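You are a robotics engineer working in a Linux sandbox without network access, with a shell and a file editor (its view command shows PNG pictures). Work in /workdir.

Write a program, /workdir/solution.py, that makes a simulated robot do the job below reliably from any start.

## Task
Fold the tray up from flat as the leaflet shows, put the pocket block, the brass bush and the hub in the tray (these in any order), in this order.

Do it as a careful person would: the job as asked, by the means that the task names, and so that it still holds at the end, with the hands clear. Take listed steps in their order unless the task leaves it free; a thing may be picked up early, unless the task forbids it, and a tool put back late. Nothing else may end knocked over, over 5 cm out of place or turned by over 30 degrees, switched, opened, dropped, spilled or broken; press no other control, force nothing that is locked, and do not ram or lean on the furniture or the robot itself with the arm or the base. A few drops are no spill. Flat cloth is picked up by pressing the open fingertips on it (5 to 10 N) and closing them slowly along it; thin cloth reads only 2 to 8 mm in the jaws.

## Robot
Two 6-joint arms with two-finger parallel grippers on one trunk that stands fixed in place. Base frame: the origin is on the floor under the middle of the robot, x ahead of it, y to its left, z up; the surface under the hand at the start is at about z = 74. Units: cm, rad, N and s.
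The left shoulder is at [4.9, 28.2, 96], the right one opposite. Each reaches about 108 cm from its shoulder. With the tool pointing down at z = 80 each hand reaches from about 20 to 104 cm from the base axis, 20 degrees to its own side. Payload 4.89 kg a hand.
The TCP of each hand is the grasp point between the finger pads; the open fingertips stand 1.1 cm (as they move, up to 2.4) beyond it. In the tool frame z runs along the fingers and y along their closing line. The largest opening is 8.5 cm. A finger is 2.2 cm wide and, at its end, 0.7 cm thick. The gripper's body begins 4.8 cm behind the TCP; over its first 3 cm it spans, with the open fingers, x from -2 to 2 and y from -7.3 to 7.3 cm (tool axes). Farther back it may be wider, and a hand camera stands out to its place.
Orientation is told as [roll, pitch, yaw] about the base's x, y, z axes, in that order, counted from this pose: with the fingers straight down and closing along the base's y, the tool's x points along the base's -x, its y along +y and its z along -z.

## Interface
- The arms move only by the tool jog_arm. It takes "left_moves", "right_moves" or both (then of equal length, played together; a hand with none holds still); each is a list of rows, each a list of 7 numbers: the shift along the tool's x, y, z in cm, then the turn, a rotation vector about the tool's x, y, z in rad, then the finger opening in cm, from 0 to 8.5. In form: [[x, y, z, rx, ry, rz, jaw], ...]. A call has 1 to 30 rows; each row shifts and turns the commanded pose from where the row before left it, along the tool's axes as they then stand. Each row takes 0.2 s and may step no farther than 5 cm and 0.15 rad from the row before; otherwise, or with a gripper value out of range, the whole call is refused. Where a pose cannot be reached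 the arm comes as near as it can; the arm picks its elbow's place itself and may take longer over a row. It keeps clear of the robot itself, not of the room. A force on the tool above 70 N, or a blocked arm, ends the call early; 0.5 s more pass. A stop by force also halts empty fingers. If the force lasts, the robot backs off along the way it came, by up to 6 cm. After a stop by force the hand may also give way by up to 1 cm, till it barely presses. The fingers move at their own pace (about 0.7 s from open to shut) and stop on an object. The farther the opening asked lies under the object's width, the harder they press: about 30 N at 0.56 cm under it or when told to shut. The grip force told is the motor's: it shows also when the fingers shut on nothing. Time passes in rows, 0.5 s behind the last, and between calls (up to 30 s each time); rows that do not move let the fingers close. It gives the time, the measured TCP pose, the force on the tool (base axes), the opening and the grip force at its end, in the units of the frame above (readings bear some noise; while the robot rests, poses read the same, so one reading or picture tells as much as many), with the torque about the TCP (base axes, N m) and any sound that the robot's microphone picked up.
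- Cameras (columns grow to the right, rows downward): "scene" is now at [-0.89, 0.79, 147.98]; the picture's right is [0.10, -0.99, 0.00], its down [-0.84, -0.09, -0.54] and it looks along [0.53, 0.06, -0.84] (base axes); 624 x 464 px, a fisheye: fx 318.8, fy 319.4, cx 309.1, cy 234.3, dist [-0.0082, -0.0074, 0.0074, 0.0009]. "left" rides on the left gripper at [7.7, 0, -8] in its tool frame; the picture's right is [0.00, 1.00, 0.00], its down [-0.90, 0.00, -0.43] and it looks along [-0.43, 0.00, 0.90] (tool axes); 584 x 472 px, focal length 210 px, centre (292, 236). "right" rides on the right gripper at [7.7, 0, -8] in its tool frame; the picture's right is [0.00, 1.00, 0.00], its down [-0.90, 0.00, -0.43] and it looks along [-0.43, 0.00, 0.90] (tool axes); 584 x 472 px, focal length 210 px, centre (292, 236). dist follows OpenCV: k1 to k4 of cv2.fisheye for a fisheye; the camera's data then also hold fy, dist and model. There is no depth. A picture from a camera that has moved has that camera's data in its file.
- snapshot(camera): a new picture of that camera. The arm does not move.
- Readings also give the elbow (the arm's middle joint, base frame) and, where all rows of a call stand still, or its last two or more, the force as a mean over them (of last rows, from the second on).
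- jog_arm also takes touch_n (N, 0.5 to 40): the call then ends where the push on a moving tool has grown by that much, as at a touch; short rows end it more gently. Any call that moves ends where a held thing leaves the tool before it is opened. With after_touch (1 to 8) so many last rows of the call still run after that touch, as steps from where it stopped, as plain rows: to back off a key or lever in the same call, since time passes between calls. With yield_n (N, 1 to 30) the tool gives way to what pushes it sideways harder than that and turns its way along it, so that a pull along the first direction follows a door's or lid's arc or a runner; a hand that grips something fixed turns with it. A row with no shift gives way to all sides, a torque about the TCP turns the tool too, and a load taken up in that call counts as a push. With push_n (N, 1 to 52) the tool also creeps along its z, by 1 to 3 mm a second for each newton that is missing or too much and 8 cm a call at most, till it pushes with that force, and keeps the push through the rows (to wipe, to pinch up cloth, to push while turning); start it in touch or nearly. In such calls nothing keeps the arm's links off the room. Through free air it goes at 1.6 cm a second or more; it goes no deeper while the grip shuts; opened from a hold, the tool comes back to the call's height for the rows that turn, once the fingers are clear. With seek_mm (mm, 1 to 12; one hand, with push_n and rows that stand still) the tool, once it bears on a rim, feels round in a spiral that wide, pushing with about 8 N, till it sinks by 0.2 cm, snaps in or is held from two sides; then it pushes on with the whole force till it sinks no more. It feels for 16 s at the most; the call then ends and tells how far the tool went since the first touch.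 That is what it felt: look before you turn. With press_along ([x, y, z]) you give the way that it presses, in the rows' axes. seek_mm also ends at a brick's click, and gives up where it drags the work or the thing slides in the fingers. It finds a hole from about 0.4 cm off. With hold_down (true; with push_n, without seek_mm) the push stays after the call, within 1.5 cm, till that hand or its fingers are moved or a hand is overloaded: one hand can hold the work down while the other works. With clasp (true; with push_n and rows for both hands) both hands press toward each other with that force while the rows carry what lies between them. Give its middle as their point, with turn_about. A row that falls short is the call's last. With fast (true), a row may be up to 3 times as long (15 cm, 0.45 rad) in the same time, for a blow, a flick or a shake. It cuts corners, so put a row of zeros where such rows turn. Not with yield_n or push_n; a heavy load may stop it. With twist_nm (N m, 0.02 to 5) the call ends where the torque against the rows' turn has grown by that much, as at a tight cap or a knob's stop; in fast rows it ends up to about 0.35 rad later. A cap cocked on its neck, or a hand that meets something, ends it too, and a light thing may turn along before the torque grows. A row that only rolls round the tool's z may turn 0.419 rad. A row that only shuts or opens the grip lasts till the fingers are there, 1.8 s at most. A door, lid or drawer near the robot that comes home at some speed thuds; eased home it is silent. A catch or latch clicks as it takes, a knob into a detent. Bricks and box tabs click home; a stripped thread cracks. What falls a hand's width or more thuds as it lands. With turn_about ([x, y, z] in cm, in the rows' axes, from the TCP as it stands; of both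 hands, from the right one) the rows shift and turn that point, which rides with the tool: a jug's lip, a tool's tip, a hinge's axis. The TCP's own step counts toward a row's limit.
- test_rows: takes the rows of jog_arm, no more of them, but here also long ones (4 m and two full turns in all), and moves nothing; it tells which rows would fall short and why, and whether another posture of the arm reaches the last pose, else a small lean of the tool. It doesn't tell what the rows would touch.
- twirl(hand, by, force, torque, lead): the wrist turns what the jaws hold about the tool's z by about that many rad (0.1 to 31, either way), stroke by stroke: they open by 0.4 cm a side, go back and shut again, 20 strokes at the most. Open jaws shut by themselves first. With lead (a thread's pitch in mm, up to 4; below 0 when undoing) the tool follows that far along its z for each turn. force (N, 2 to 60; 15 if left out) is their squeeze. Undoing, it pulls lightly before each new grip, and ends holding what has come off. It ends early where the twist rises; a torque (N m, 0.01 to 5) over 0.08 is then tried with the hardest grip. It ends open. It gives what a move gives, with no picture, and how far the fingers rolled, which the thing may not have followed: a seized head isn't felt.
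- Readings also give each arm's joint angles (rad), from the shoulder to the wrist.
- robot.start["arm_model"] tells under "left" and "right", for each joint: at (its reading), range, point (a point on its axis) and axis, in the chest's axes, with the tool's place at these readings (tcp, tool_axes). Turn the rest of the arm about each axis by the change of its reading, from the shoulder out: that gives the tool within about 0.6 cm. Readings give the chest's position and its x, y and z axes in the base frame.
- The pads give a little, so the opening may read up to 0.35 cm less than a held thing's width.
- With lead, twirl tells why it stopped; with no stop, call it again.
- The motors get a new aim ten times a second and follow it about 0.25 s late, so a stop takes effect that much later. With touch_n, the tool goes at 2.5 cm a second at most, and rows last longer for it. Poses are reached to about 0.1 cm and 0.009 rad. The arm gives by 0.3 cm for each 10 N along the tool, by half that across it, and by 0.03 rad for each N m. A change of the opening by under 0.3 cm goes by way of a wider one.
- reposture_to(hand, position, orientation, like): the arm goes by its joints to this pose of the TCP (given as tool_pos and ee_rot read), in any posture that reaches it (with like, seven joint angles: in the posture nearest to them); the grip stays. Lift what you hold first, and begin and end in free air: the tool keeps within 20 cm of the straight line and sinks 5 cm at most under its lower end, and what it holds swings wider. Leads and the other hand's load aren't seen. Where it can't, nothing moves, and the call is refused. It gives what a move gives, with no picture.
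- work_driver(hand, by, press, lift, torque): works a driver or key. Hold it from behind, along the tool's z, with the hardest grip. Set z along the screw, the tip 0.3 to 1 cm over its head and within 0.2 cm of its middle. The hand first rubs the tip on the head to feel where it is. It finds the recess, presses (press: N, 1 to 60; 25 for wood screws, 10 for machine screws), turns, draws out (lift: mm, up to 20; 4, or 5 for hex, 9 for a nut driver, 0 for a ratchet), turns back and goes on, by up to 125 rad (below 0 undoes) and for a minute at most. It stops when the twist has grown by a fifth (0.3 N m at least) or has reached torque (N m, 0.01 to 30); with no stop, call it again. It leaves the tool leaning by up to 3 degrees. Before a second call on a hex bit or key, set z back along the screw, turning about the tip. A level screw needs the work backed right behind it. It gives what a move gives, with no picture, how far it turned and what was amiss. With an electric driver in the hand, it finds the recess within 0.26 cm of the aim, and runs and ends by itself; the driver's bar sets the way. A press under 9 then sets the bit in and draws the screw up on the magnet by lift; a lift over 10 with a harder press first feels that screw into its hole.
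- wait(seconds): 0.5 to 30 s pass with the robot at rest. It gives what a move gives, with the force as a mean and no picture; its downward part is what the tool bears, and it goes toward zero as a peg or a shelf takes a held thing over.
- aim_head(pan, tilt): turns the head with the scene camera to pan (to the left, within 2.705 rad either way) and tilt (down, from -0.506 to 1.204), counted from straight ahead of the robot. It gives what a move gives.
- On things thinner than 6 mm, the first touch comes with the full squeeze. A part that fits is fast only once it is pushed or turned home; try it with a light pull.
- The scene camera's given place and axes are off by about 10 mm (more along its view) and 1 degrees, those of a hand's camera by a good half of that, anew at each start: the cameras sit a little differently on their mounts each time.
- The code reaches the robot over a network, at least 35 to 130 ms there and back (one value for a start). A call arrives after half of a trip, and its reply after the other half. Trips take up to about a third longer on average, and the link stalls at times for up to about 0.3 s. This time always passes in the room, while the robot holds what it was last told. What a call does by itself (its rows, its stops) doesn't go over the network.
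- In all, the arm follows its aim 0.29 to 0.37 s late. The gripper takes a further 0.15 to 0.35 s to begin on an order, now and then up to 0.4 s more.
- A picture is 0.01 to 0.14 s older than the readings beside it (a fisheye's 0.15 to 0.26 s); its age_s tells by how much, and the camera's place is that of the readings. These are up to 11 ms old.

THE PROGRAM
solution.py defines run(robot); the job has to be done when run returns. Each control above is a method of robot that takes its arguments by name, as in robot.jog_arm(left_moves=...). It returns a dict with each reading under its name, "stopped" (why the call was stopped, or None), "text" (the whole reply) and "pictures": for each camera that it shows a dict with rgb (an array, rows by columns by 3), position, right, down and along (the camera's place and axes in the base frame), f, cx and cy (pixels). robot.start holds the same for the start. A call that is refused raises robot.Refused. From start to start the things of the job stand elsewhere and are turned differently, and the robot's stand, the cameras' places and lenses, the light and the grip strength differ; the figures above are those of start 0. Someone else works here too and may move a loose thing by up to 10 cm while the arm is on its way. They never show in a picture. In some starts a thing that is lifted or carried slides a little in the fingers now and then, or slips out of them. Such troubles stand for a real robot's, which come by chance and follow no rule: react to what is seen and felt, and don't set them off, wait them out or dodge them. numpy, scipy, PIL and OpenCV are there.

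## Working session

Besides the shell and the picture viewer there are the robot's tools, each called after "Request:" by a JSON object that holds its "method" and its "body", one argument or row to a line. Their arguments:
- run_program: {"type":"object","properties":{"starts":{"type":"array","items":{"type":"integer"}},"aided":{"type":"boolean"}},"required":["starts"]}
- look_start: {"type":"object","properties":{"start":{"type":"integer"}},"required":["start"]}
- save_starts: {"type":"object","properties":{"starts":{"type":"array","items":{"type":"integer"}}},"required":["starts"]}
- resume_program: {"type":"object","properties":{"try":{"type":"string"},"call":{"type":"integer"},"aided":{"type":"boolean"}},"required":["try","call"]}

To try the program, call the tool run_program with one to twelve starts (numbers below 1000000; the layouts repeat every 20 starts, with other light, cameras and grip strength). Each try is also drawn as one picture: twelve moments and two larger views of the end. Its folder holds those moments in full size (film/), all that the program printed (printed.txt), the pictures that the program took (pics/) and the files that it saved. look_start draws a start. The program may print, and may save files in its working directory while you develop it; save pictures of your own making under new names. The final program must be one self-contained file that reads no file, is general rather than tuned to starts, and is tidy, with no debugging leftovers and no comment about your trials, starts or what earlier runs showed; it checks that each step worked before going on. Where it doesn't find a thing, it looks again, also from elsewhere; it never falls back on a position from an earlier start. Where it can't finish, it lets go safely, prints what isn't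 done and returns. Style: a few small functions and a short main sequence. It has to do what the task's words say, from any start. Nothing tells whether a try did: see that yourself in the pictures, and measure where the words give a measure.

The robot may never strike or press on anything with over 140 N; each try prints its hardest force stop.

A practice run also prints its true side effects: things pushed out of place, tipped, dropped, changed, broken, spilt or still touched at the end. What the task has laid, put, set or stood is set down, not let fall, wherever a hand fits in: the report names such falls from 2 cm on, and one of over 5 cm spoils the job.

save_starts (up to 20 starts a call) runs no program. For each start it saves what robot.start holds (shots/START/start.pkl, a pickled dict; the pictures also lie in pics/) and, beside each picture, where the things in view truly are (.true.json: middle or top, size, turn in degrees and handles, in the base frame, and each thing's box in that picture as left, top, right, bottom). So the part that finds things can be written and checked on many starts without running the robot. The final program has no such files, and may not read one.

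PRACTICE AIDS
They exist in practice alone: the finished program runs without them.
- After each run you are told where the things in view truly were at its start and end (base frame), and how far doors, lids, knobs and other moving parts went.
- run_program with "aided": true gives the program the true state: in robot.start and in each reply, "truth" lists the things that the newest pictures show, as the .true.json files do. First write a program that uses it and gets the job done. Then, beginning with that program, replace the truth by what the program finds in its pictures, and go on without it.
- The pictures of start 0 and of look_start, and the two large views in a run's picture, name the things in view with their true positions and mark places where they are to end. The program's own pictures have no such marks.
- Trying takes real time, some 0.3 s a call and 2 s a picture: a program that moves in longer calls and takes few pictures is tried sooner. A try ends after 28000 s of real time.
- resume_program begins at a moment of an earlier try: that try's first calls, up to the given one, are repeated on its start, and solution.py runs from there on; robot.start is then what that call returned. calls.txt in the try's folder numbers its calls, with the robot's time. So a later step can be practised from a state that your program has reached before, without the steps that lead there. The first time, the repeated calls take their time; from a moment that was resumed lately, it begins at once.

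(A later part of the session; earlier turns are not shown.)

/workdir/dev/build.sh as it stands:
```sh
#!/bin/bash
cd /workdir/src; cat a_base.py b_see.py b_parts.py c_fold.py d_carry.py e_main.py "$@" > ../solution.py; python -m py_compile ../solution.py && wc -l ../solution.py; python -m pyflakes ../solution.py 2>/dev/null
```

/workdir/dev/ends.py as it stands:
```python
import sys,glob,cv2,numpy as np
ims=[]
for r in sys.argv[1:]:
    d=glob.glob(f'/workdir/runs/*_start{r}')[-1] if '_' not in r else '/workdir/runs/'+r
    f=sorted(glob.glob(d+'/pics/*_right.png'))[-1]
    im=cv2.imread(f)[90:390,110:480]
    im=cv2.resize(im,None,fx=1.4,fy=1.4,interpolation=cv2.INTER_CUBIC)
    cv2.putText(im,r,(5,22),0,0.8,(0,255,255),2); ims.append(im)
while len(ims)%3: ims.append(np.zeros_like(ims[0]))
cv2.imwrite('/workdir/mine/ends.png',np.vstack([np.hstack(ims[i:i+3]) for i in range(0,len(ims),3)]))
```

View /workdir/mine/ends.png

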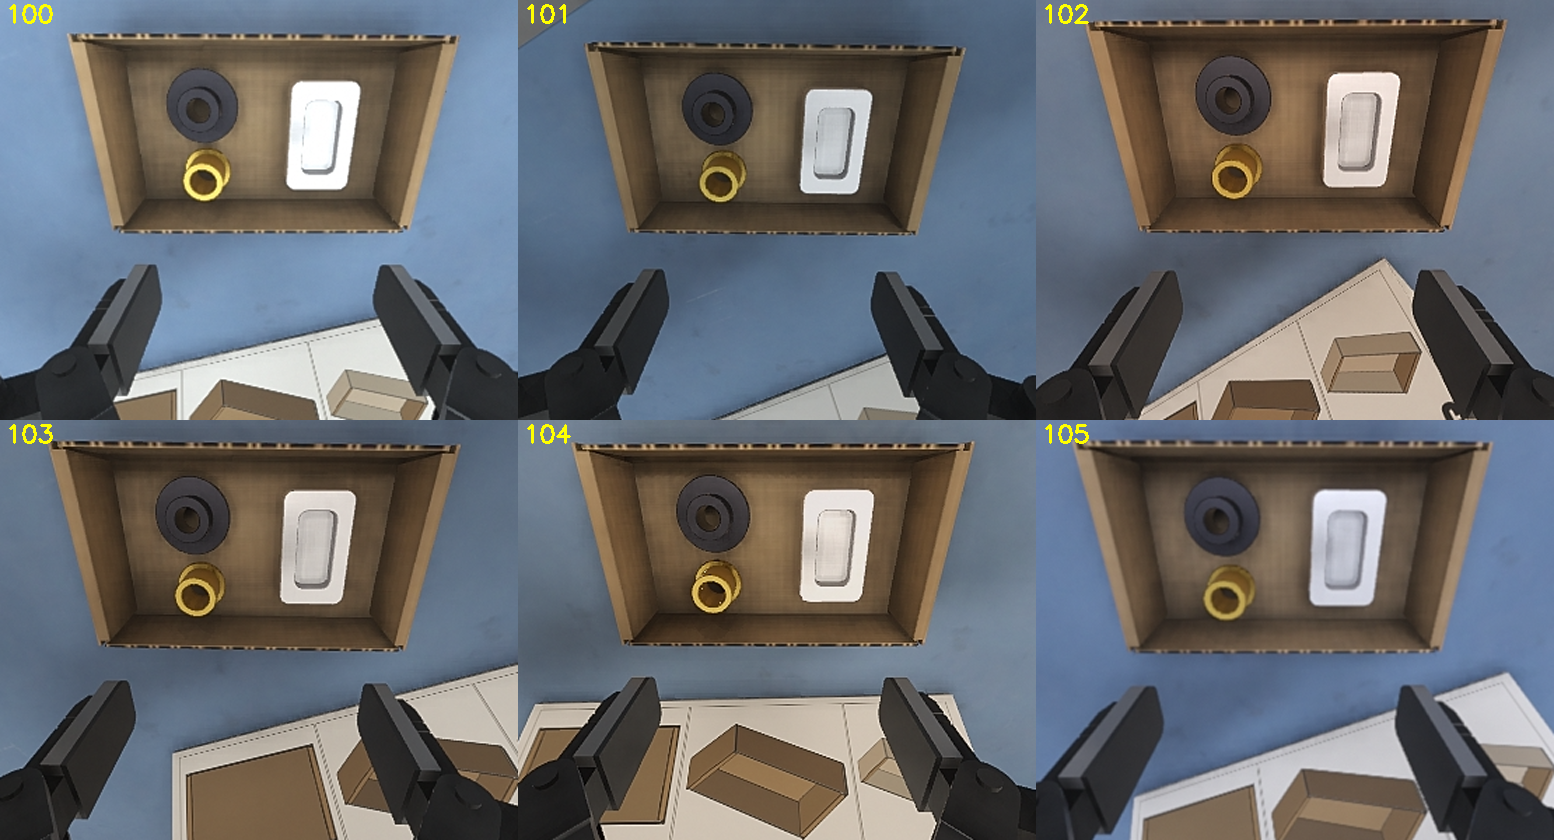

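Request:
{"method": "run_program", "body": {
  "starts": [106,107,108,109,110,111,112],
  "aided": false
}}

```text
start 106: the program ran to its end; ended at 625 s after 308 calls; force stops 0; side effects: none; picture: runs/048_start106/film.png
truly, at the start (base frame, cm): tray middle [50.4, 0.0, 74.1], turned 93.0 degrees; pocket block middle [49.5, 51.4, 75.1], turned -44.0 degrees; tray inside top [50.0, 0.0, 74.3], turned 93.0 degrees; brass bush middle [61.7, -29.1, 75.6], turned -80.0 degrees; hub middle [80.9, -21.7, 75.3], turned 52.0 degrees; tray right wall top middle [49.6, 16.3, 74.1], turned to 0.0 degrees (shut 90.0, open 0.0); tray right inner wall middle [49.4, 19.1, 74.1], turned to 0.0 degrees (shut 90.0, open 0.0); tray right outer wall middle [49.7, 13.4, 74.1], turned to 0.0 degrees (shut 90.0, open 0.0); tray right front ear middle [58.3, 13.6, 74.1], turned to 0.0 degrees (shut 90.0, open 0.0); tray right back ear middle [41.2, 12.8, 74.1], turned to 0.0 degrees (shut 90.0, open 0.0); tray front wall middle [59.1, 0.5, 74.1], turned to 0.0 degrees (shut 90.0, open 0.0); tray back wall middle [41.7, -0.4, 74.1], turned to 0.0 degrees (shut 90.0, open 0.0); tray left inner wall middle [51.3, -19.1, 74.1], turned to 0.0 degrees (shut 90.0, open 0.0); tray left front ear middle [59.6, -12.7, 74.1], turned to 0.0 degrees (shut 90.0, open 0.0); tray left wall top middle [51.2, -16.2, 74.1], turned to 0.0 degrees (shut 90.0, open 0.0); tray left outer wall middle [51.0, -13.3, 74.1], turned to 0.0 degrees (shut 90.0, open 0.0)
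truly, at the end (base frame, cm): tray middle [50.2, -0.2, 74.1], turned 93.0 degrees; pocket block middle [50.2, 4.3, 75.4], turned 4.0 degrees; tray inside top [49.8, -0.2, 74.3], turned 93.0 degrees; brass bush middle [53.7, -4.5, 75.9], turned -79.0 degrees; hub middle [48.2, -4.5, 75.6], turned 51.0 degrees; tray right wall top middle [49.6, 10.3, 79.2], turned to 89.5 degrees (shut 90.0, open 0.0); tray left wall top middle [50.9, -10.7, 79.2], turned to 93.7 degrees (shut 90.0, open 0.0); tray right outer wall middle [49.6, 10.6, 76.7], turned to 89.4 degrees (shut 90.0, open 0.0); tray left outer wall middle [50.9, -11.0, 76.7], turned to 89.4 degrees (shut 90.0, open 0.0); tray left back ear middle [47.4, -10.9, 76.6], turned to 89.5 degrees (shut 90.0, open 0.0); tray right inner wall middle [49.6, 9.9, 76.7], turned to 89.7 degrees (shut 90.0, open 0.0); tray left inner wall middle [50.9, -10.3, 76.7], turned to 85.5 degrees (shut 90.0, open 0.0); tray left front ear middle [54.4, -10.5, 76.7], turned to 89.5 degrees (shut 90.0, open 0.0); tray front wall middle [56.5, 0.2, 76.7], turned to 87.4 degrees (shut 90.0, open 0.0); tray back wall middle [44.0, -0.6, 76.7], turned to 88.2 degrees (shut 90.0, open 0.0)
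truly, parts that move: tray right wall top turns from 90 (shut) to 0 (open) degrees: 0 at the start, -0.2 to 99.3 on the way, 89.5 at the end; tray right inner wall turns from 90 (shut) to 0 (open) degrees: 0 at the start, 0 to 101.5 on the way, 89.7 at the end; tray right outer wall turns from 90 (shut) to 0 (open) degrees: 0 at the start, -0.1 to 90.5 on the way, 89.4 at the end; tray right front ear turns from 90 (shut) to 0 (open) degrees: 0 at the start, 0 to 151.8 on the way, 89.5 at the end; tray right back ear turns from 90 (shut) to 0 (open) degrees: 0 at the start, 0 to 149.5 on the way, 89.5 at the end; tray front wall turns from 90 (shut) to 0 (open) degrees: 0 at the start, 0 to 133.9 on the way, 87.4 at the end; tray back wall turns from 90 (shut) to 0 (open) degrees: 0 at the start, 0 to 134 on the way, 88.2 at the end; tray left inner wall turns from 90 (shut) to 0 (open) degrees: 0 at the start, 0 to 98.8 on the way, 85.5 at the end
The tray is folded and filled.

start 107: the program ran to its end; ended at 669 s after 308 calls; force stops 0; side effects: none; picture: runs/048_start107/film.png
truly, at the start (base frame, cm): tray middle [42.3, 0.5, 74.1], turned -112.0 degrees; pocket block middle [49.9, 28.8, 75.1], turned -177.0 degrees; tray inside top [42.7, 0.4, 74.3], turned -112.0 degrees; brass bush middle [47.1, -43.9, 75.6], turned 144.0 degrees; hub middle [59.4, -35.1, 75.3], turned 20.0 degrees; tray leaflet middle [68.3, -5.1, 87.3], turned -100.0 degrees; tray left back ear middle [55.3, 9.5, 74.1], turned to 0.0 degrees (shut 90.0, open 0.0); tray left wall top middle [48.5, 15.6, 74.1], turned to 0.0 degrees (shut 90.0, open 0.0); tray left outer wall middle [47.4, 12.9, 74.1], turned to 0.0 degrees (shut 90.0, open 0.0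); tray left inner wall middle [49.6, 18.2, 74.1], turned to 0.0 degrees (shut 90.0, open 0.0); tray back wall middle [50.4, -2.8, 74.1], turned to 0.0 degrees (shut 90.0, open 0.0); tray left front ear middle [39.4, 16.0, 74.1], turned to 0.0 degrees (shut 90.0, open 0.0); sticky notes middle [90.0, -46.0, 74.5], turned -76.0 degrees; tray front wall middle [34.3, 3.8, 74.1], turned to 0.0 degrees (shut 90.0, open 0.0); tray right back ear middle [45.3, -14.9, 74.1], turned to 0.0 degrees (shut 90.0, open 0.0); calculator middle [85.0, -61.0, 75.0], turned -100.0 degrees
truly, at the end (base frame, cm): tray middle [41.7, 0.5, 74.1], turned -113.0 degrees; pocket block middle [43.4, 4.3, 75.4], turned 157.0 degrees; tray inside top [42.1, 0.3, 74.3], turned -113.0 degrees; brass bush middle [42.8, -4.6, 75.9], turned 143.0 degrees; hub middle [38.4, -2.8, 75.6], turned 21.0 degrees; tray left wall top middle [45.9, 10.1, 79.2], turned to 91.5 degrees (shut 90.0, open 0.0); tray left outer wall middle [46.0, 10.4, 76.7], turned to 89.4 degrees (shut 90.0, open 0.0); tray left inner wall middle [45.8, 9.8, 76.7], turned to 87.7 degrees (shut 90.0, open 0.0); tray right wall top middle [37.6, -9.2, 79.2], turned to 91.9 degrees (shut 90.0, open 0.0); tray right outer wall middle [37.4, -9.5, 76.7], turned to 89.4 degrees (shut 90.0, open 0.0); tray right inner wall middle [37.7, -8.8, 76.7], turned to 87.3 degrees (shut 90.0, open 0.0); duct tape middle [79.0, 48.0, 76.4], turned -90.0 degrees; tray right front ear middle [34.4, -7.8, 76.6], turned to 89.5 degrees (shut 90.0, open 0.0); tray leaflet middle [68.3, -5.1, 87.3], turned -100.0 degrees; tray back wall middle [47.4, -2.0, 76.7], turned to 90.4 degrees (shut 90.0, open 0.0); tray front wall middle [36.0, 2.9,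 76.7], turned to 88.5 degrees (shut 90.0, open 0.0)
truly, parts that move: tray left back ear turns from 90 (shut) to 0 (open) degrees: 0 at the start, -0.7 to 156.3 on the way, 89.5 at the end; tray left wall top turns from 90 (shut) to 0 (open) degrees: 0 at the start, -0.3 to 99.3 on the way, 91.5 at the end; tray left outer wall turns from 90 (shut) to 0 (open) degrees: 0 at the start, -0.1 to 90.5 on the way, 89.4 at the end; tray left inner wall turns from 90 (shut) to 0 (open) degrees: 0 at the start, 0 to 109.3 on the way, 87.7 at the end; tray back wall turns from 90 (shut) to 0 (open) degrees: 0 at the start, 0 to 134.5 on the way, 90.4 at the end; tray left front ear turns from 90 (shut) to 0 (open) degrees: 0 at the start, -3.3 to 150.8 on the way, 89.5 at the end; tray front wall turns from 90 (shut) to 0 (open) degrees: 0 at the start, 0 to 136.1 on the way, 88.5 at the end; tray right back ear turns from 90 (shut) to 0 (open) degrees: 0 at the start, -0.7 to 150.7 on the way, 89.5 at the end
The tray is folded and filled.

start 108: the program ran to its end; ended at 650 s after 316 calls; force stops 0; side effects: none; picture: runs/048_start108/film.png
truly, at the start (base frame, cm): tray middle [52.4, 10.8, 74.1], turned 132.0 degrees; pocket block middle [52.6, 39.0, 75.1], turned -135.0 degrees; tray inside top [52.1, 10.5, 74.3], turned 132.0 degrees; brass bush middle [61.4, -29.1, 75.6], turned -129.0 degrees; hub middle [55.6, -19.4, 75.3], turned 159.0 degrees; tray right front ear middle [50.0, 26.3, 74.1], turned to 0.0 degrees (shut 90.0, open 0.0); duct tape middle [84.0, 63.0, 76.4], turned -90.0 degrees; tray leaflet middle [83.5, 13.7, 87.3], turned -86.0 degrees; tray front wall middle [58.9, 16.6, 74.1], turned to 0.0 degrees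 (shut 90.0, open 0.0); tray left back ear middle [54.8, -4.8, 74.1], turned to 0.0 degrees (shut 90.0, open 0.0); stapler arm middle [99.5, 42.9, 78.1], turned to -0.0 degrees (shut 0.0, open 9.0); stapler middle [99.5, 43.0, 75.6], turned -96.0 degrees; tray left inner wall middle [65.1, -3.5, 74.1], turned to 0.0 degrees (shut 90.0, open 0.0); tray right outer wall middle [43.5, 20.8, 74.1], turned to 0.0 degrees (shut 90.0, open 0.0); tray left wall top middle [63.2, -1.4, 74.1], turned to 0.0 degrees (shut 90.0, open 0.0); tray right wall top middle [41.5, 22.9, 74.1], turned to 0.0 degrees (shut 90.0, open 0.0)
truly, at the end (base frame, cm): tray middle [52.6, 10.3, 74.1], turned 132.0 degrees; pocket block middle [49.7, 13.5, 75.4], turned -138.0 degrees; tray inside top [52.3, 10.0, 74.3], turned 132.0 degrees; brass bush middle [58.1, 9.1, 75.9], turned -129.0 degrees; hub middle [54.1, 5.8, 75.6], turned 155.0 degrees; tray left back ear middle [57.1, 0.1, 76.7], turned to 89.5 degrees (shut 90.0, open 0.0); tray right wall top middle [45.6, 18.1, 79.2], turned to 90.0 degrees (shut 90.0, open 0.0); tray left wall top middle [59.7, 2.5, 79.2], turned to 92.8 degrees (shut 90.0, open 0.0); tray right outer wall middle [45.4, 18.3, 76.7], turned to 89.4 degrees (shut 90.0, open 0.0); tray right inner wall middle [45.8, 17.8, 76.7], turned to 89.2 degrees (shut 90.0, open 0.0); tray left outer wall middle [59.9, 2.3, 76.7], turned to 89.4 degrees (shut 90.0, open 0.0); tray left inner wall middle [59.5, 2.8, 76.7], turned to 86.3 degrees (shut 90.0, open 0.0); tray back wall middle [48.0, 6.1, 76.7], turned to 87.5 degrees (shut 90.0, open 0.0); tray front wall middle [57.3, 14.5, 76.7], turned to 87.2 degrees (shut 90.0, open 0.0); tray left front ear middle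 [62.3, 4.9, 76.7], turned to 89.5 degrees (shut 90.0, open 0.0); duct tape middle [84.0, 63.0, 76.4], turned -90.0 degrees
truly, parts that move: tray right front ear turns from 90 (shut) to 0 (open) degrees: 0 at the start, -0.5 to 153.5 on the way, 89.5 at the end; tray front wall turns from 90 (shut) to 0 (open) degrees: 0 at the start, 0 to 134.4 on the way, 87.2 at the end; tray left back ear turns from 90 (shut) to 0 (open) degrees: 0 at the start, 0 to 152.3 on the way, 89.5 at the end; stapler arm turns from 0 (shut) to 9 (open) degrees: -0 at the start, -0 to -0 on the way, -0 at the end; tray left inner wall turns from 90 (shut) to 0 (open) degrees: 0 at the start, 0 to 100.8 on the way, 86.3 at the end; tray right outer wall turns from 90 (shut) to 0 (open) degrees: 0 at the start, -0.2 to 90.6 on the way, 89.4 at the end; tray left wall top turns from 90 (shut) to 0 (open) degrees: 0 at the start, -0.2 to 98.6 on the way, 92.8 at the end; tray right wall top turns from 90 (shut) to 0 (open) degrees: 0 at the start, 0 to 99 on the way, 90 at the end
put the pocket block in the tray: the fingers missed the pocket block
The tray is folded and filled.

start 109: the program ran to its end; ended at 745 s after 357 calls; force stops 1, the hardest at 70 N; side effects: none; picture: runs/048_start109/film.png
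truly, at the start (base frame, cm): tray middle [59.4, -4.3, 74.1], turned -116.0 degrees; pocket block middle [47.1, 22.7, 75.1], turned 91.0 degrees; tray inside top [59.8, -4.5, 74.3], turned -116.0 degrees; brass bush middle [59.9, -43.4, 75.6], turned -60.0 degrees; hub middle [53.3, -33.5, 75.3], turned 101.0 degrees; tray left front ear middle [57.6, 11.3, 74.1], turned to 0.0 degrees (shut 90.0, open 0.0); tray left inner wall middle [67.9, 12.9, 74.1], turned to 0.0 degrees (shut 90.0, open 0.0); tray left wall top middle [66.6, 10.3, 74.1], turned to 0.0 degrees (shut 90.0, open 0.0); tray left outer wall middle [65.3, 7.7, 74.1], turned to 0.0 degrees (shut 90.0, open 0.0); tray left back ear middle [72.9, 3.8, 74.1], turned to 0.0 degrees (shut 90.0, open 0.0); tray right inner wall middle [51.0, -21.4, 74.1], turned to 0.0 degrees (shut 90.0, open 0.0); tray right wall top middle [52.2, -18.9, 74.1], turned to 0.0 degrees (shut 90.0, open 0.0); tray front wall middle [51.6, -0.4, 74.1], turned to 0.0 degrees (shut 90.0, open 0.0); tray right back ear middle [61.3, -19.9, 74.1], turned to 0.0 degrees (shut 90.0, open 0.0); tray right outer wall middle [53.5, -16.3, 74.1], turned to 0.0 degrees (shut 90.0, open 0.0); tray right front ear middle [45.9, -12.3, 74.1], turned to 0.0 degrees (shut 90.0, open 0.0)
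truly, at the end (base frame, cm): tray middle [59.4, -4.1, 74.1], turned -116.0 degrees; pocket block middle [61.3, -0.1, 75.4], turned 154.0 degrees; tray inside top [59.8, -4.3, 74.3], turned -116.0 degrees; brass bush middle [60.1, -9.3, 75.9], turned -61.0 degrees; hub middle [55.8, -6.8, 75.6], turned 101.0 degrees; tray right wall top middle [54.8, -13.5, 79.2], turned to 92.4 degrees (shut 90.0, open 0.0); tray right back ear middle [58.0, -15.1, 76.7], turned to 89.5 degrees (shut 90.0, open 0.0); tray right outer wall middle [54.6, -13.8, 76.7], turned to 89.4 degrees (shut 90.0, open 0.0); tray right inner wall middle [54.9, -13.2, 76.7], turned to 86.8 degrees (shut 90.0, open 0.0); tray right front ear middle [51.6, -12.0, 76.6], turned to 89.5 degrees (shut 90.0, open 0.0); tray left wall top middle [64.0, 5.4, 79.3], turned to 88.8 degrees (shut 90.0, open 0.0); tray left outer wall middle [64.2, 5.7, 76.7], turned to 89.4 degrees (shut 90.0, open 0.0); tray left inner wall middle [63.9, 5.0, 76.7], turned to 90.4 degrees (shut 90.0, open 0.0); tray left back ear middle [67.2, 3.8, 76.7], turned to 89.5 degrees (shut 90.0, open 0.0); tray front wall middle [53.8, -1.4, 76.7], turned to 88.9 degrees (shut 90.0, open 0.0); tray back wall middle [65.0, -6.8, 76.7], turned to 87.4 degrees (shut 90.0, open 0.0)
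truly, parts that move: tray left front ear turns from 90 (shut) to 0 (open) degrees: 0 at the start, -1.4 to 148.6 on the way, 89.5 at the end; tray left inner wall turns from 90 (shut) to 0 (open) degrees: 0 at the start, 0 to 107.2 on the way, 90.4 at the end; tray left wall top turns from 90 (shut) to 0 (open) degrees: 0 at the start, 0 to 98.7 on the way, 88.8 at the end; tray left outer wall turns from 90 (shut) to 0 (open) degrees: 0 at the start, -0.2 to 90.6 on the way, 89.4 at the end; tray left back ear turns from 90 (shut) to 0 (open) degrees: 0 at the start, -0.1 to 156.7 on the way, 89.5 at the end; tray right inner wall turns from 90 (shut) to 0 (open) degrees: 0 at the start, 0 to 99.5 on the way, 86.8 at the end; tray right wall top turns from 90 (shut) to 0 (open) degrees: 0 at the start, 0 to 98.7 on the way, 92.4 at the end; tray front wall turns from 90 (shut) to 0 (open) degrees: 0 at the start, 0 to 134.9 on the way, 88.9 at the end
fold up the front wall: stopped in row 5 (right hand): the force on the tool passed its limit at 70 N (the readings are from after the stop); the commanded pose is now the measured one
roll over and lock the left end: not done yet
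The tray is folded and filled.

start 110: the program ran to its end; ended at 653 s after 305 calls; force stops 0; side effects: none; picture: runs/048_start110/film.png
truly, at the start (base frame, cm): tray middle [69.3, 9.2, 74.1], turned 121.0 degrees; pocket block middle [78.5, 32.4, 75.1], turned -145.0 degrees; tray inside top [68.9, 9.0, 74.3], turned 121.0 degrees; brass bush middle [64.3, -40.7, 75.6], turned 171.0 degrees; hub middle [54.8, -16.4, 75.3], turned 42.0 degrees; tray right inner wall middle [59.5, 25.6, 74.1], turned to 0.0 degrees (shut 90.0, open 0.0); tray right wall top middle [60.9, 23.2, 74.1], turned to 0.0 degrees (shut 90.0, open 0.0); tray right front ear middle [69.9, 24.9, 74.1], turned to 0.0 degrees (shut 90.0, open 0.0); tray right outer wall middle [62.4, 20.7, 74.1], turned to 0.0 degrees (shut 90.0, open 0.0); tray right back ear middle [55.1, 16.1, 74.1], turned to 0.0 degrees (shut 90.0, open 0.0); tray left back ear middle [68.7, -6.5, 74.1], turned to 0.0 degrees (shut 90.0, open 0.0); tray front wall middle [76.8, 13.7, 74.1], turned to 0.0 degrees (shut 90.0, open 0.0); tray back wall middle [61.8, 4.7, 74.1], turned to 0.0 degrees (shut 90.0, open 0.0); tray left wall top middle [77.6, -4.8, 74.1], turned to 0.0 degrees (shut 90.0, open 0.0); tray left outer wall middle [76.2, -2.3, 74.1], turned to 0.0 degrees (shut 90.0, open 0.0); tray left inner wall middle [79.1, -7.2, 74.1], turned to 0.0 degrees (shut 90.0, open 0.0)
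truly, at the end (base frame, cm): tray middle [69.6, 9.0, 74.1], turned 122.0 degrees; pocket block middle [67.3, 12.8, 75.4], turned -148.0 degrees; tray inside top [69.3, 8.8, 74.3], turned 122.0 degrees; brass bush middle [74.7, 7.0, 75.9], turned 170.0 degrees; hub middle [70.1, 4.1, 75.6], turned 42.0 degrees; tray right wall top middle [64.1, 18.0, 79.2], turned to 90.4 degrees (shut 90.0, open 0.0); tray right outer wall middle [63.9, 18.3, 76.7], turned to 89.4 degrees (shut 90.0, open 0.0); tray right inner wall middle [64.3, 17.7, 76.7], turned to 88.8 degrees (shut 90.0, open 0.0); tray left back ear middle [72.1, -1.8, 76.7], turned to 89.5 degrees (shut 90.0, open 0.0); tray left wall top middle [75.1, 0.1, 79.2], turned to 89.6 degrees (shut 90.0, open 0.0); tray back wall middle [64.3, 5.7, 76.7], turned to 87.3 degrees (shut 90.0, open 0.0); tray left outer wall middle [75.3, -0.2, 76.7], turned to 89.4 degrees (shut 90.0, open 0.0); tray left inner wall middle [74.9, 0.4, 76.7], turned to 89.6 degrees (shut 90.0, open 0.0)
truly, parts that move: tray right inner wall turns from 90 (shut) to 0 (open) degrees: 0 at the start, 0 to 107.2 on the way, 88.8 at the end; tray right wall top turns from 90 (shut) to 0 (open) degrees: 0 at the start, 0 to 98.7 on the way, 90.4 at the end; tray right front ear turns from 90 (shut) to 0 (open) degrees: 0 at the start, 0 to 151.6 on the way, 89.5 at the end; tray right outer wall turns from 90 (shut) to 0 (open) degrees: 0 at the start, -0.2 to 90.5 on the way, 89.4 at the end; tray right back ear turns from 90 (shut) to 0 (open) degrees: 0 at the start, -2.6 to 151.3 on the way, 89.5 at the end; tray left back ear turns from 90 (shut) to 0 (open) degrees: 0 at the start, -2.6 to 150.6 on the way, 89.5 at the end;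 tray front wall turns from 90 (shut) to 0 (open) degrees: 0 at the start, 0 to 133.3 on the way, 85.8 at the end; tray back wall turns from 90 (shut) to 0 (open) degrees: 0 at the start, 0 to 135.6 on the way, 87.3 at the end
The tray is folded and filled.

start 111: the program ran to its end; ended at 638 s after 304 calls; force stops 0; side effects: none; picture: runs/048_start111/film.png
truly, at the start (base frame, cm): tray middle [48.0, -2.9, 74.1], turned 105.0 degrees; pocket block middle [65.2, 29.4, 75.1], turned 28.0 degrees; tray inside top [47.7, -3.0, 74.3], turned 105.0 degrees; brass bush middle [68.8, -19.7, 75.6], turned -12.0 degrees; hub middle [64.7, -27.8, 75.3], turned -60.0 degrees; tray left inner wall middle [53.0, -21.4, 74.1], turned to 0.0 degrees (shut 90.0, open 0.0); tray left wall top middle [52.2, -18.6, 74.1], turned to 0.0 degrees (shut 90.0, open 0.0); tray left outer wall middle [51.5, -15.9, 74.1], turned to 0.0 degrees (shut 90.0, open 0.0); tray left front ear middle [59.7, -13.4, 74.1], turned to 0.0 degrees (shut 90.0, open 0.0); tray left back ear middle [43.2, -17.9, 74.1], turned to 0.0 degrees (shut 90.0, open 0.0); tray right front ear middle [52.9, 12.1, 74.1], turned to 0.0 degrees (shut 90.0, open 0.0); tray leaflet middle [84.2, -12.3, 87.3], turned -88.0 degrees; tray front wall middle [56.5, -0.7, 74.1], turned to 0.0 degrees (shut 90.0, open 0.0); tray right inner wall middle [43.1, 15.6, 74.1], turned to 0.0 degrees (shut 90.0, open 0.0); tray right wall top middle [43.8, 12.8, 74.1], turned to 0.0 degrees (shut 90.0, open 0.0); duct tape middle [84.0, 53.0, 76.4], turned -90.0 degrees
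truly, at the end (base frame, cm): tray middle [48.0, -3.2, 74.1], turned 106.0 degrees; pocket block middle [46.9, 1.1, 75.4], turned 16.0 degrees; tray inside top [47.6, -3.3, 74.3], turned 106.0 degrees; brass bush middle [52.0, -6.4, 75.9], turned -12.0 degrees; hub middle [47.2, -7.8, 75.6], turned -60.0 degrees; tray left wall top middle [50.8, -13.3, 79.2], turned to 91.9 degrees (shut 90.0, open 0.0); tray right wall top middle [45.2, 6.9, 79.2], turned to 89.1 degrees (shut 90.0, open 0.0); tray left back ear middle [47.5, -14.3, 76.5], turned to 89.5 degrees (shut 90.0, open 0.0); tray left outer wall middle [50.9, -13.7, 76.7], turned to 89.4 degrees (shut 90.0, open 0.0); tray right outer wall middle [45.1, 7.2, 76.7], turned to 89.4 degrees (shut 90.0, open 0.0); tray left inner wall middle [50.7, -13.0, 76.7], turned to 87.3 degrees (shut 90.0, open 0.0); tray left front ear middle [54.2, -12.4, 76.6], turned to 89.5 degrees (shut 90.0, open 0.0); tray front wall middle [54.0, -1.5, 76.7], turned to 88.5 degrees (shut 90.0, open 0.0); tray back wall middle [42.1, -4.9, 76.7], turned to 90.4 degrees (shut 90.0, open 0.0); duct tape middle [84.0, 53.0, 76.4], turned -90.0 degrees
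truly, parts that move: tray left inner wall turns from 90 (shut) to 0 (open) degrees: 0 at the start, 0 to 107.8 on the way, 87.3 at the end; tray left wall top turns from 90 (shut) to 0 (open) degrees: 0 at the start, 0 to 98.7 on the way, 91.9 at the end; tray left outer wall turns from 90 (shut) to 0 (open) degrees: 0 at the start, -0.2 to 90.5 on the way, 89.4 at the end; tray left front ear turns from 90 (shut) to 0 (open) degrees: 0 at the start, 0 to 151.7 on the way, 89.5 at the end; tray left back ear turns from 90 (shut) to 0 (open) degrees: 0 at the start, 0 to 149.3 on the way, 89.5 at the end; tray right front ear turns from 90 (shut) to 0 (open) degrees: 0 at the start, 0 to 152.3 on the way, 89.5 at the end; tray front wall turns from 90 (shut) to 0 (open) degrees: 0 at the start, 0 to 133.4 on the way, 88.5 at the end; tray right inner wall turns from 90 (shut) to 0 (open) degrees: 0 at the start, 0 to 106.4 on the way, 90.1 at the end
The tray is folded and filled.

start 112: the program ran to its end; ended at 629 s after 314 calls; force stops 0; side effects: none; picture: runs/048_start112/film.png
truly, at the start (base frame, cm): tray middle [51.5, 8.2, 74.1], turned -128.0 degrees; pocket block middle [50.7, 40.0, 75.1], turned 101.0 degrees; tray inside top [51.8, 7.9, 74.3], turned -128.0 degrees; brass bush middle [71.7, -30.7, 75.6], turned -61.0 degrees; hub middle [57.1, -33.4, 75.3], turned -18.0 degrees; tray left outer wall middle [59.8, 18.7, 74.1], turned to 0.0 degrees (shut 90.0, open 0.0); tray left front ear middle [53.0, 23.9, 74.1], turned to 0.0 degrees (shut 90.0, open 0.0); tray left wall top middle [61.6, 21.0, 74.1], turned to 0.0 degrees (shut 90.0, open 0.0); tray left inner wall middle [63.4, 23.2, 74.1], turned to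 0.0 degrees (shut 90.0, open 0.0); tray left back ear middle [66.4, 13.2, 74.1], turned to 0.0 degrees (shut 90.0, open 0.0); tray front wall middle [44.7, 13.6, 74.1], turned to 0.0 degrees (shut 90.0, open 0.0); tray leaflet middle [81.0, 13.2, 87.3], turned -95.0 degrees; tray back wall middle [58.4, 2.8, 74.1], turned to 0.0 degrees (shut 90.0, open 0.0); tray right back ear middle [50.1, -7.5, 74.1], turned to 0.0 degrees (shut 90.0, open 0.0); tray right front ear middle [36.6, 3.2, 74.1], turned to 0.0 degrees (shut 90.0, open 0.0); tray right outer wall middle [43.2, -2.3, 74.1], turned to 0.0 degrees (shut 90.0, open 0.0)
truly, at the end (base frame, cm): tray middle [51.4, 7.7, 74.1], turned -128.0 degrees; pocket block middle [54.1, 11.1, 75.4], turned 141.0 degrees; tray inside top [51.8, 7.4, 74.3], turned -128.0 degrees; brass bush middle [51.2, 2.0, 75.9], turned -60.0 degrees; hub middle [47.2, 5.8, 75.6], turned -18.0 degrees; tray right back ear middle [47.7, -2.8, 76.7], turned to 89.5 degrees (shut 90.0, open 0.0); tray right wall top middle [44.9, -0.6, 79.2], turned to 92.7 degrees (shut 90.0, open 0.0); tray left wall top middle [58.0, 16.0, 79.3], turned to 88.6 degrees (shut 90.0, open 0.0); tray right outer wall middle [44.7, -0.8, 76.7], turned to 89.4 degrees (shut 90.0, open 0.0); tray right inner wall middle [45.2, -0.3, 76.7], turned to 86.5 degrees (shut 90.0, open 0.0); tray left outer wall middle [58.2, 16.2, 76.7], turned to 89.4 degrees (shut 90.0, open 0.0); tray left inner wall middle [57.7, 15.7, 76.8], turned to 90.6 degrees (shut 90.0, open 0.0); tray right front ear middle [42.2, 1.6, 76.6], turned to 89.5 degrees (shut 90.0, open 0.0); tray front wall middle [46.6, 11.5, 76.7], turned to 88.7 degrees (shut 90.0, open 0.0); tray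 back wall middle [56.4, 3.8, 76.7], turned to 87.1 degrees (shut 90.0, open 0.0); duct tape middle [84.0, 58.0, 76.4], turned -90.0 degrees
truly, parts that move: tray left outer wall turns from 90 (shut) to 0 (open) degrees: 0 at the start, -0.1 to 90.5 on the way, 89.4 at the end; tray left front ear turns from 90 (shut) to 0 (open) degrees: 0 at the start, 0 to 151 on the way, 89.5 at the end; tray left wall top turns from 90 (shut) to 0 (open) degrees: 0 at the start, -0.3 to 99.9 on the way, 88.6 at the end; tray left inner wall turns from 90 (shut) to 0 (open) degrees: 0 at the start, 0 to 109 on the way, 90.6 at the end; tray left back ear turns from 90 (shut) to 0 (open) degrees: 0 at the start, -0.1 to 151 on the way, 89.5 at the end; tray front wall turns from 90 (shut) to 0 (open) degrees: 0 at the start, 0 to 133.6 on the way, 88.7 at the end; tray back wall turns from 90 (shut) to 0 (open) degrees: 0 at the start, 0 to 134 on the way, 87.1 at the end; tray right back ear turns from 90 (shut) to 0 (open) degrees: 0 at the start, -0.1 to 146.8 on the way, 89.5 at the end
The tray is folded and filled.
```

```bash
cd /workdir && python dev/ends.py 106 107 108 109 110 111 112 && sed -n 18,62p runs/048_start109/calls.txt | tr '\n' ';'; echo; ls runs/048_start109/pics/*.png | xargs -n1 basename | tr '\n' ' '; echo; ls runs/048_start108/pics/*.png | xargs -n1 basename | tail -32 | tr '\n' ' '; cat dev/show.py
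```

```text
18 25.6 s jog_arm;19 25.6 s snapshot;20 27.5 s jog_arm;21 29.2 s jog_arm;22 30.7 s jog_arm;23 32.3 s jog_arm;24 32.4 s snapshot;25 35.3 s jog_arm;26 36.5 s jog_arm;27 39.0 s jog_arm;28 40.2 s jog_arm;29 41.6 s jog_arm;30 43.2 s jog_arm;31 44.9 s jog_arm;32 46.4 s jog_arm;33 48.4 s jog_arm;34 48.5 s snapshot;35 48.7 s snapshot;36 51.3 s jog_arm;37 51.4 s snapshot;38 53.2 s jog_arm;39 54.9 s jog_arm;40 56.4 s jog_arm;41 58.0 s jog_arm;42 58.1 s snapshot;43 61.1 s jog_arm;44 62.2 s jog_arm;45 64.7 s jog_arm;46 65.9 s jog_arm;47 67.7 s jog_arm;48 69.3 s jog_arm;49 72.8 s jog_arm;50 76.0 s jog_arm;51 86.6 s wait;52 89.5 s jog_arm;53 91.0 s jog_arm;54 92.9 s jog_arm;55 94.6 s jog_arm;56 96.4 s jog_arm;57 96.5 s snapshot;58 96.6 s snapshot;59 99.0 s jog_arm;60 99.2 s snapshot;61 101.0 s jog_arm;62 102.7 s jog_arm;
000_left.png 000_right.png 000_scene.png 002_scene.png 004_left.png 005_right.png 015_left.png 016_right.png 019_left.png 020_right.png 023_left.png 029_left.png 042_left.png 043_right.png 045_left.png 051_left.png 071_left.png 072_right.png 075_right.png 081_right.png 107_left.png 108_right.png 110_left.png 116_left.png 133_left.png 134_right.png 137_right.png 143_right.png 160_left.png 161_right.png 163_left.png 169_left.png 185_left.png 186_right.png 188_right.png 194_right.png 210_left.png 211_right.png 213_left.png 218_left.png 219_scene.png 230_left.png 234_left.png 235_right.png 237_left.png 242_left.png 253_left.png 275_left.png 286_left.png 287_right.png 289_right.png 294_right.png 305_right.png 327_right.png 336_left.png 337_right.png 340_left.png 342_left.png 345_left.png 347_left.png 354_left.png 361_left.png 364_right.png 366_right.png 372_right.png 380_right.png 383_right.png 385_right.png 391_right.png 399_right.png 401_left.png 402_right.png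 405_right.png 
185_left.png 190_left.png 201_left.png 223_left.png 234_left.png 235_right.png 237_right.png 242_right.png 253_right.png 274_right.png 282_left.png 283_right.png 287_left.png 289_left.png 295_left.png 296_right.png 299_left.png 301_left.png 308_left.png 315_left.png 318_right.png 320_right.png 327_right.png 334_right.png 337_right.png 339_right.png 341_right.png 348_right.png 355_right.png 357_left.png 358_right.png 361_right.png # show.py run:n[:part] ...  -> mine/m.png : picture and the part's colour mask
exec(open('/workdir/dev/vt.py').read())
import pickle,glob
cache={}
def entry(run,n):
    if run not in cache: cache[run]=pickle.load(open(glob.glob(f'/workdir/runs/{run}/log.pkl')[0],'rb'))
    return min(cache[run],key=lambda e:abs(e['n']-n))
if __name__=='__main__':
    ims=[]; cols=int(sys.argv[1]); sc=float(sys.argv[2])
    for a in sys.argv[3:]:
        run,n,*p=a.split(':'); e=entry(run,int(n)); v=View(e['pic'],e['table'],e['mount'])
        im=np.clip(v.rgb,0,255).astype(np.uint8)[...,::-1].copy()
        if p and p[0]=='t':
            t=Tray([0,0,e['table']],0); t.state=e['state']; im=cv2.resize(overlay(v,t),v.shape[::-1],interpolation=cv2.INTER_AREA)
        elif p:
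            part=[q for q in loose_parts() if p[0] in q.name][0]; m=part.colour(v).astype(np.uint8)
            cv2.drawContours(im,cv2.findContours(m,cv2.RETR_LIST,cv2.CHAIN_APPROX_NONE)[0],-1,(0,0,255),1)
        im=cv2.resize(im,(int(584*sc),int(472*sc)),interpolation=cv2.INTER_AREA if sc<1 else cv2.INTER_CUBIC); cv2.putText(im,f"{run[3:]}:{e['n']}",(4,18),0,0.6,(0,255,255),2); ims.append(im)
    while len(ims)%cols: ims.append(ims[0]*0)
    cv2.imwrite('/workdir/mine/m.png',np.vstack([np.hstack(ims[i:i+cols]) for i in range(0,len(ims),cols)]))
```

```bash
cd /workdir && cat > dev/pics.py <<'EOF'
import sys,glob,cv2,numpy as np
cols=int(sys.argv[1]); sc=float(sys.argv[2]); ims=[]
for a in sys.argv[3:]:
    r,n=a.split(':'); f=glob.glob(f'/workdir/runs/{r}/pics/{int(n):03d}_*.png')[0]
    im=cv2.resize(cv2.imread(f),(int(584*sc),int(472*sc)),interpolation=cv2.INTER_AREA)
    cv2.putText(im,r.split('start')[1]+':'+f.split('/')[-1][:-4],(4,18),0,0.6,(0,255,255),2); ims.append(im)
while len(ims)%cols: ims.append(ims[0]*0)
cv2.imwrite('/workdir/mine/m.png',np.vstack([np.hstack(ims[i:i+cols]) for i in range(0,len(ims),cols)]))
EOF
python dev/pics.py 4 0.65 048_start109:{29,42,43,218,219,230,234,235} 048_start108:{287,289,295,299}
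```

```text
(no output)
```

View /workdir/mine/m.png

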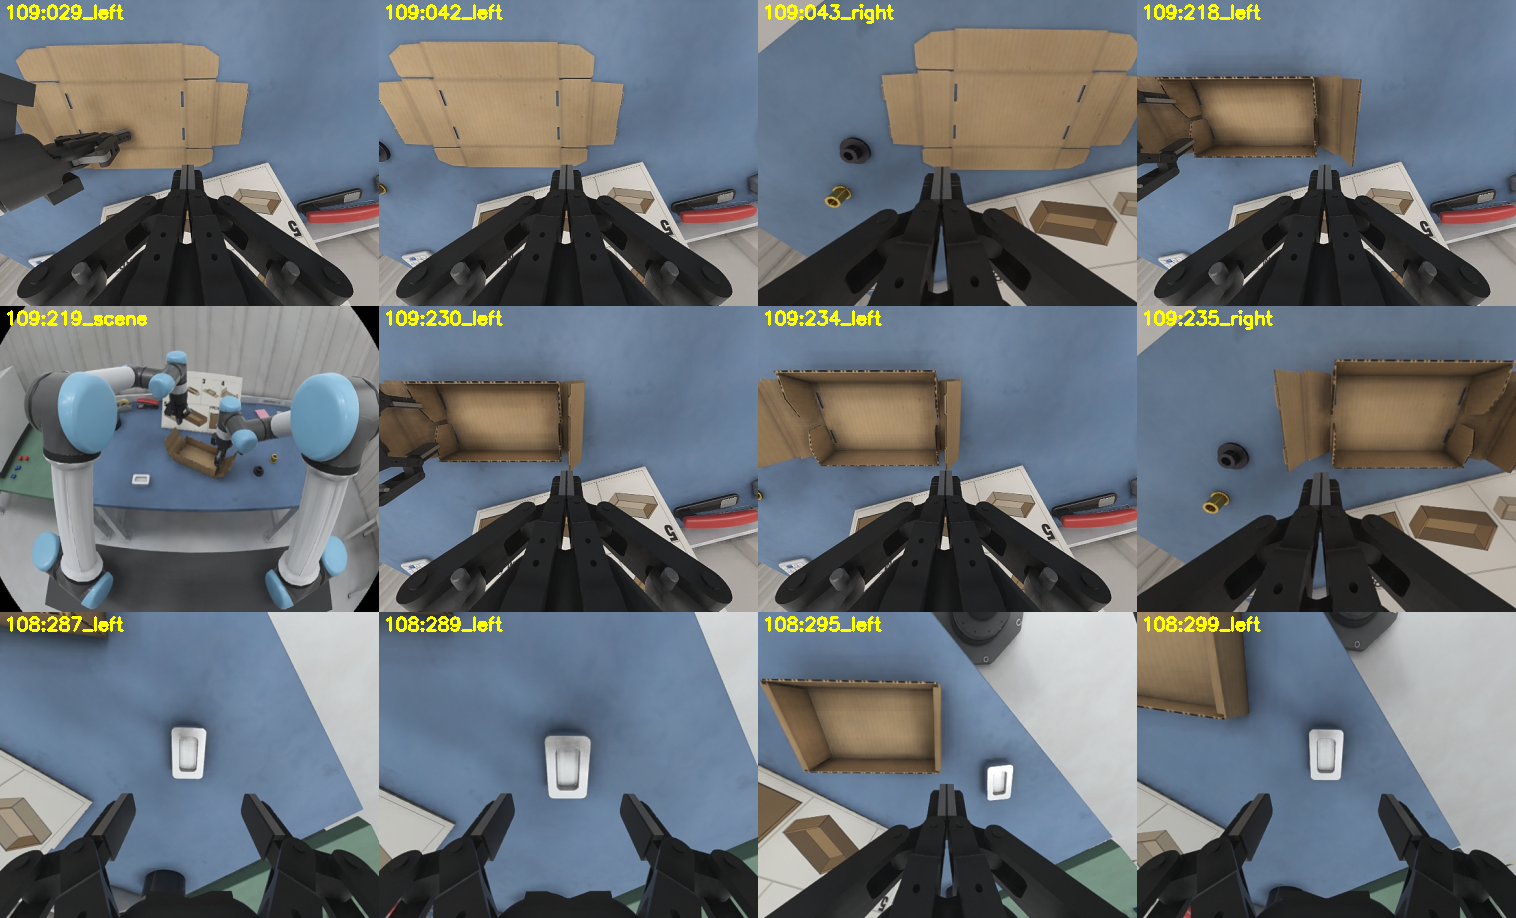

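```bash
cd /workdir && cp solution.py dev/solution_v4_final.py && dev/build.sh z_log.py
```

```text
1273 ../solution.py
```

Request:
{"method": "run_program", "body": {
  "starts": [109],
  "aided": true
}}

```text
start 109: the program ran to its end; ended at 685 s after 321 calls; force stops 1, the hardest at 70 N; side effects: none; picture: runs/049_start109/film.png
truly, at the start (base frame, cm): tray middle [59.4, -4.3, 74.1], turned -116.0 degrees; pocket block middle [47.1, 22.7, 75.1], turned 91.0 degrees; tray inside top [59.8, -4.5, 74.3], turned -116.0 degrees; brass bush middle [59.9, -43.4, 75.6], turned -60.0 degrees; hub middle [53.3, -33.5, 75.3], turned 101.0 degrees; tray left front ear middle [57.6, 11.3, 74.1], turned to 0.0 degrees (shut 90.0, open 0.0); tray left inner wall middle [67.9, 12.9, 74.1], turned to 0.0 degrees (shut 90.0, open 0.0); tray left wall top middle [66.6, 10.3, 74.1], turned to 0.0 degrees (shut 90.0, open 0.0); tray left outer wall middle [65.3, 7.7, 74.1], turned to 0.0 degrees (shut 90.0, open 0.0); tray left back ear middle [72.9, 3.8, 74.1], turned to 0.0 degrees (shut 90.0, open 0.0); tray right inner wall middle [51.0, -21.4, 74.1], turned to 0.0 degrees (shut 90.0, open 0.0); tray right wall top middle [52.2, -18.9, 74.1], turned to 0.0 degrees (shut 90.0, open 0.0); tray front wall middle [51.6, -0.4, 74.1], turned to 0.0 degrees (shut 90.0, open 0.0); tray right back ear middle [61.3, -19.9, 74.1], turned to 0.0 degrees (shut 90.0, open 0.0); tray right outer wall middle [53.5, -16.3, 74.1], turned to 0.0 degrees (shut 90.0, open 0.0); tray right front ear middle [45.9, -12.3, 74.1], turned to 0.0 degrees (shut 90.0, open 0.0)
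truly, at the end (base frame, cm): tray middle [60.1, -4.1, 74.1], turned -117.0 degrees; pocket block middle [62.0, -0.3, 75.4], turned 153.0 degrees; tray inside top [60.5, -4.3, 74.3], turned -117.0 degrees; brass bush middle [61.2, -9.6, 75.9], turned -61.0 degrees; hub middle [56.4, -6.8, 75.6], turned 101.0 degrees; tray right wall top middle [55.4, -13.5, 79.2], turned to 91.5 degrees (shut 90.0, open 0.0); tray right back ear middle [58.5, -15.0, 76.7], turned to 89.5 degrees (shut 90.0, open 0.0); tray right outer wall middle [55.2, -13.8, 76.7], turned to 89.4 degrees (shut 90.0, open 0.0); tray right inner wall middle [55.5, -13.1, 76.7], turned to 87.7 degrees (shut 90.0, open 0.0); tray right front ear middle [52.3, -11.9, 76.6], turned to 89.5 degrees (shut 90.0, open 0.0); tray left wall top middle [64.9, 5.3, 79.3], turned to 88.3 degrees (shut 90.0, open 0.0); tray left outer wall middle [65.0, 5.6, 76.7], turned to 89.4 degrees (shut 90.0, open 0.0); tray left inner wall middle [64.7, 5.0, 76.8], turned to 90.9 degrees (shut 90.0, open 0.0); tray left back ear middle [68.0, 3.7, 76.7], turned to 89.5 degrees (shut 90.0, open 0.0); tray front wall middle [54.6, -1.3, 76.7], turned to 89.7 degrees (shut 90.0, open 0.0); tray back wall middle [65.7, -6.9, 76.7], turned to 88.1 degrees (shut 90.0, open 0.0)
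truly, parts that move: tray left front ear turns from 90 (shut) to 0 (open) degrees: 0 at the start, -2.5 to 152.3 on the way, 89.5 at the end; tray left inner wall turns from 90 (shut) to 0 (open) degrees: 0 at the start, 0 to 108.7 on the way, 90.9 at the end; tray left wall top turns from 90 (shut) to 0 (open) degrees: 0 at the start, -0.1 to 98.5 on the way, 88.3 at the end; tray left outer wall turns from 90 (shut) to 0 (open) degrees: 0 at the start, -0.2 to 90.5 on the way, 89.4 at the end; tray left back ear turns from 90 (shut) to 0 (open) degrees: 0 at the start, -0.3 to 151.9 on the way, 89.5 at the end; tray right inner wall turns from 90 (shut) to 0 (open) degrees: 0 at the start, 0 to 105.3 on the way, 87.7 at the end; tray right wall top turns from 90 (shut) to 0 (open) degrees: 0 at the start, -0.1 to 98.6 on the way, 91.5 at the end; tray front wall turns from 90 (shut) to 0 (open) degrees: 0 at the start, 0 to 135.6 on the way, 89.7 at the end
fold up the front wall: stopped in row 5 (right hand): the force on the tool passed its limit at 70 N (the readings are from after the stop); the commanded pose is now the measured one
The tray is folded and filled.
```

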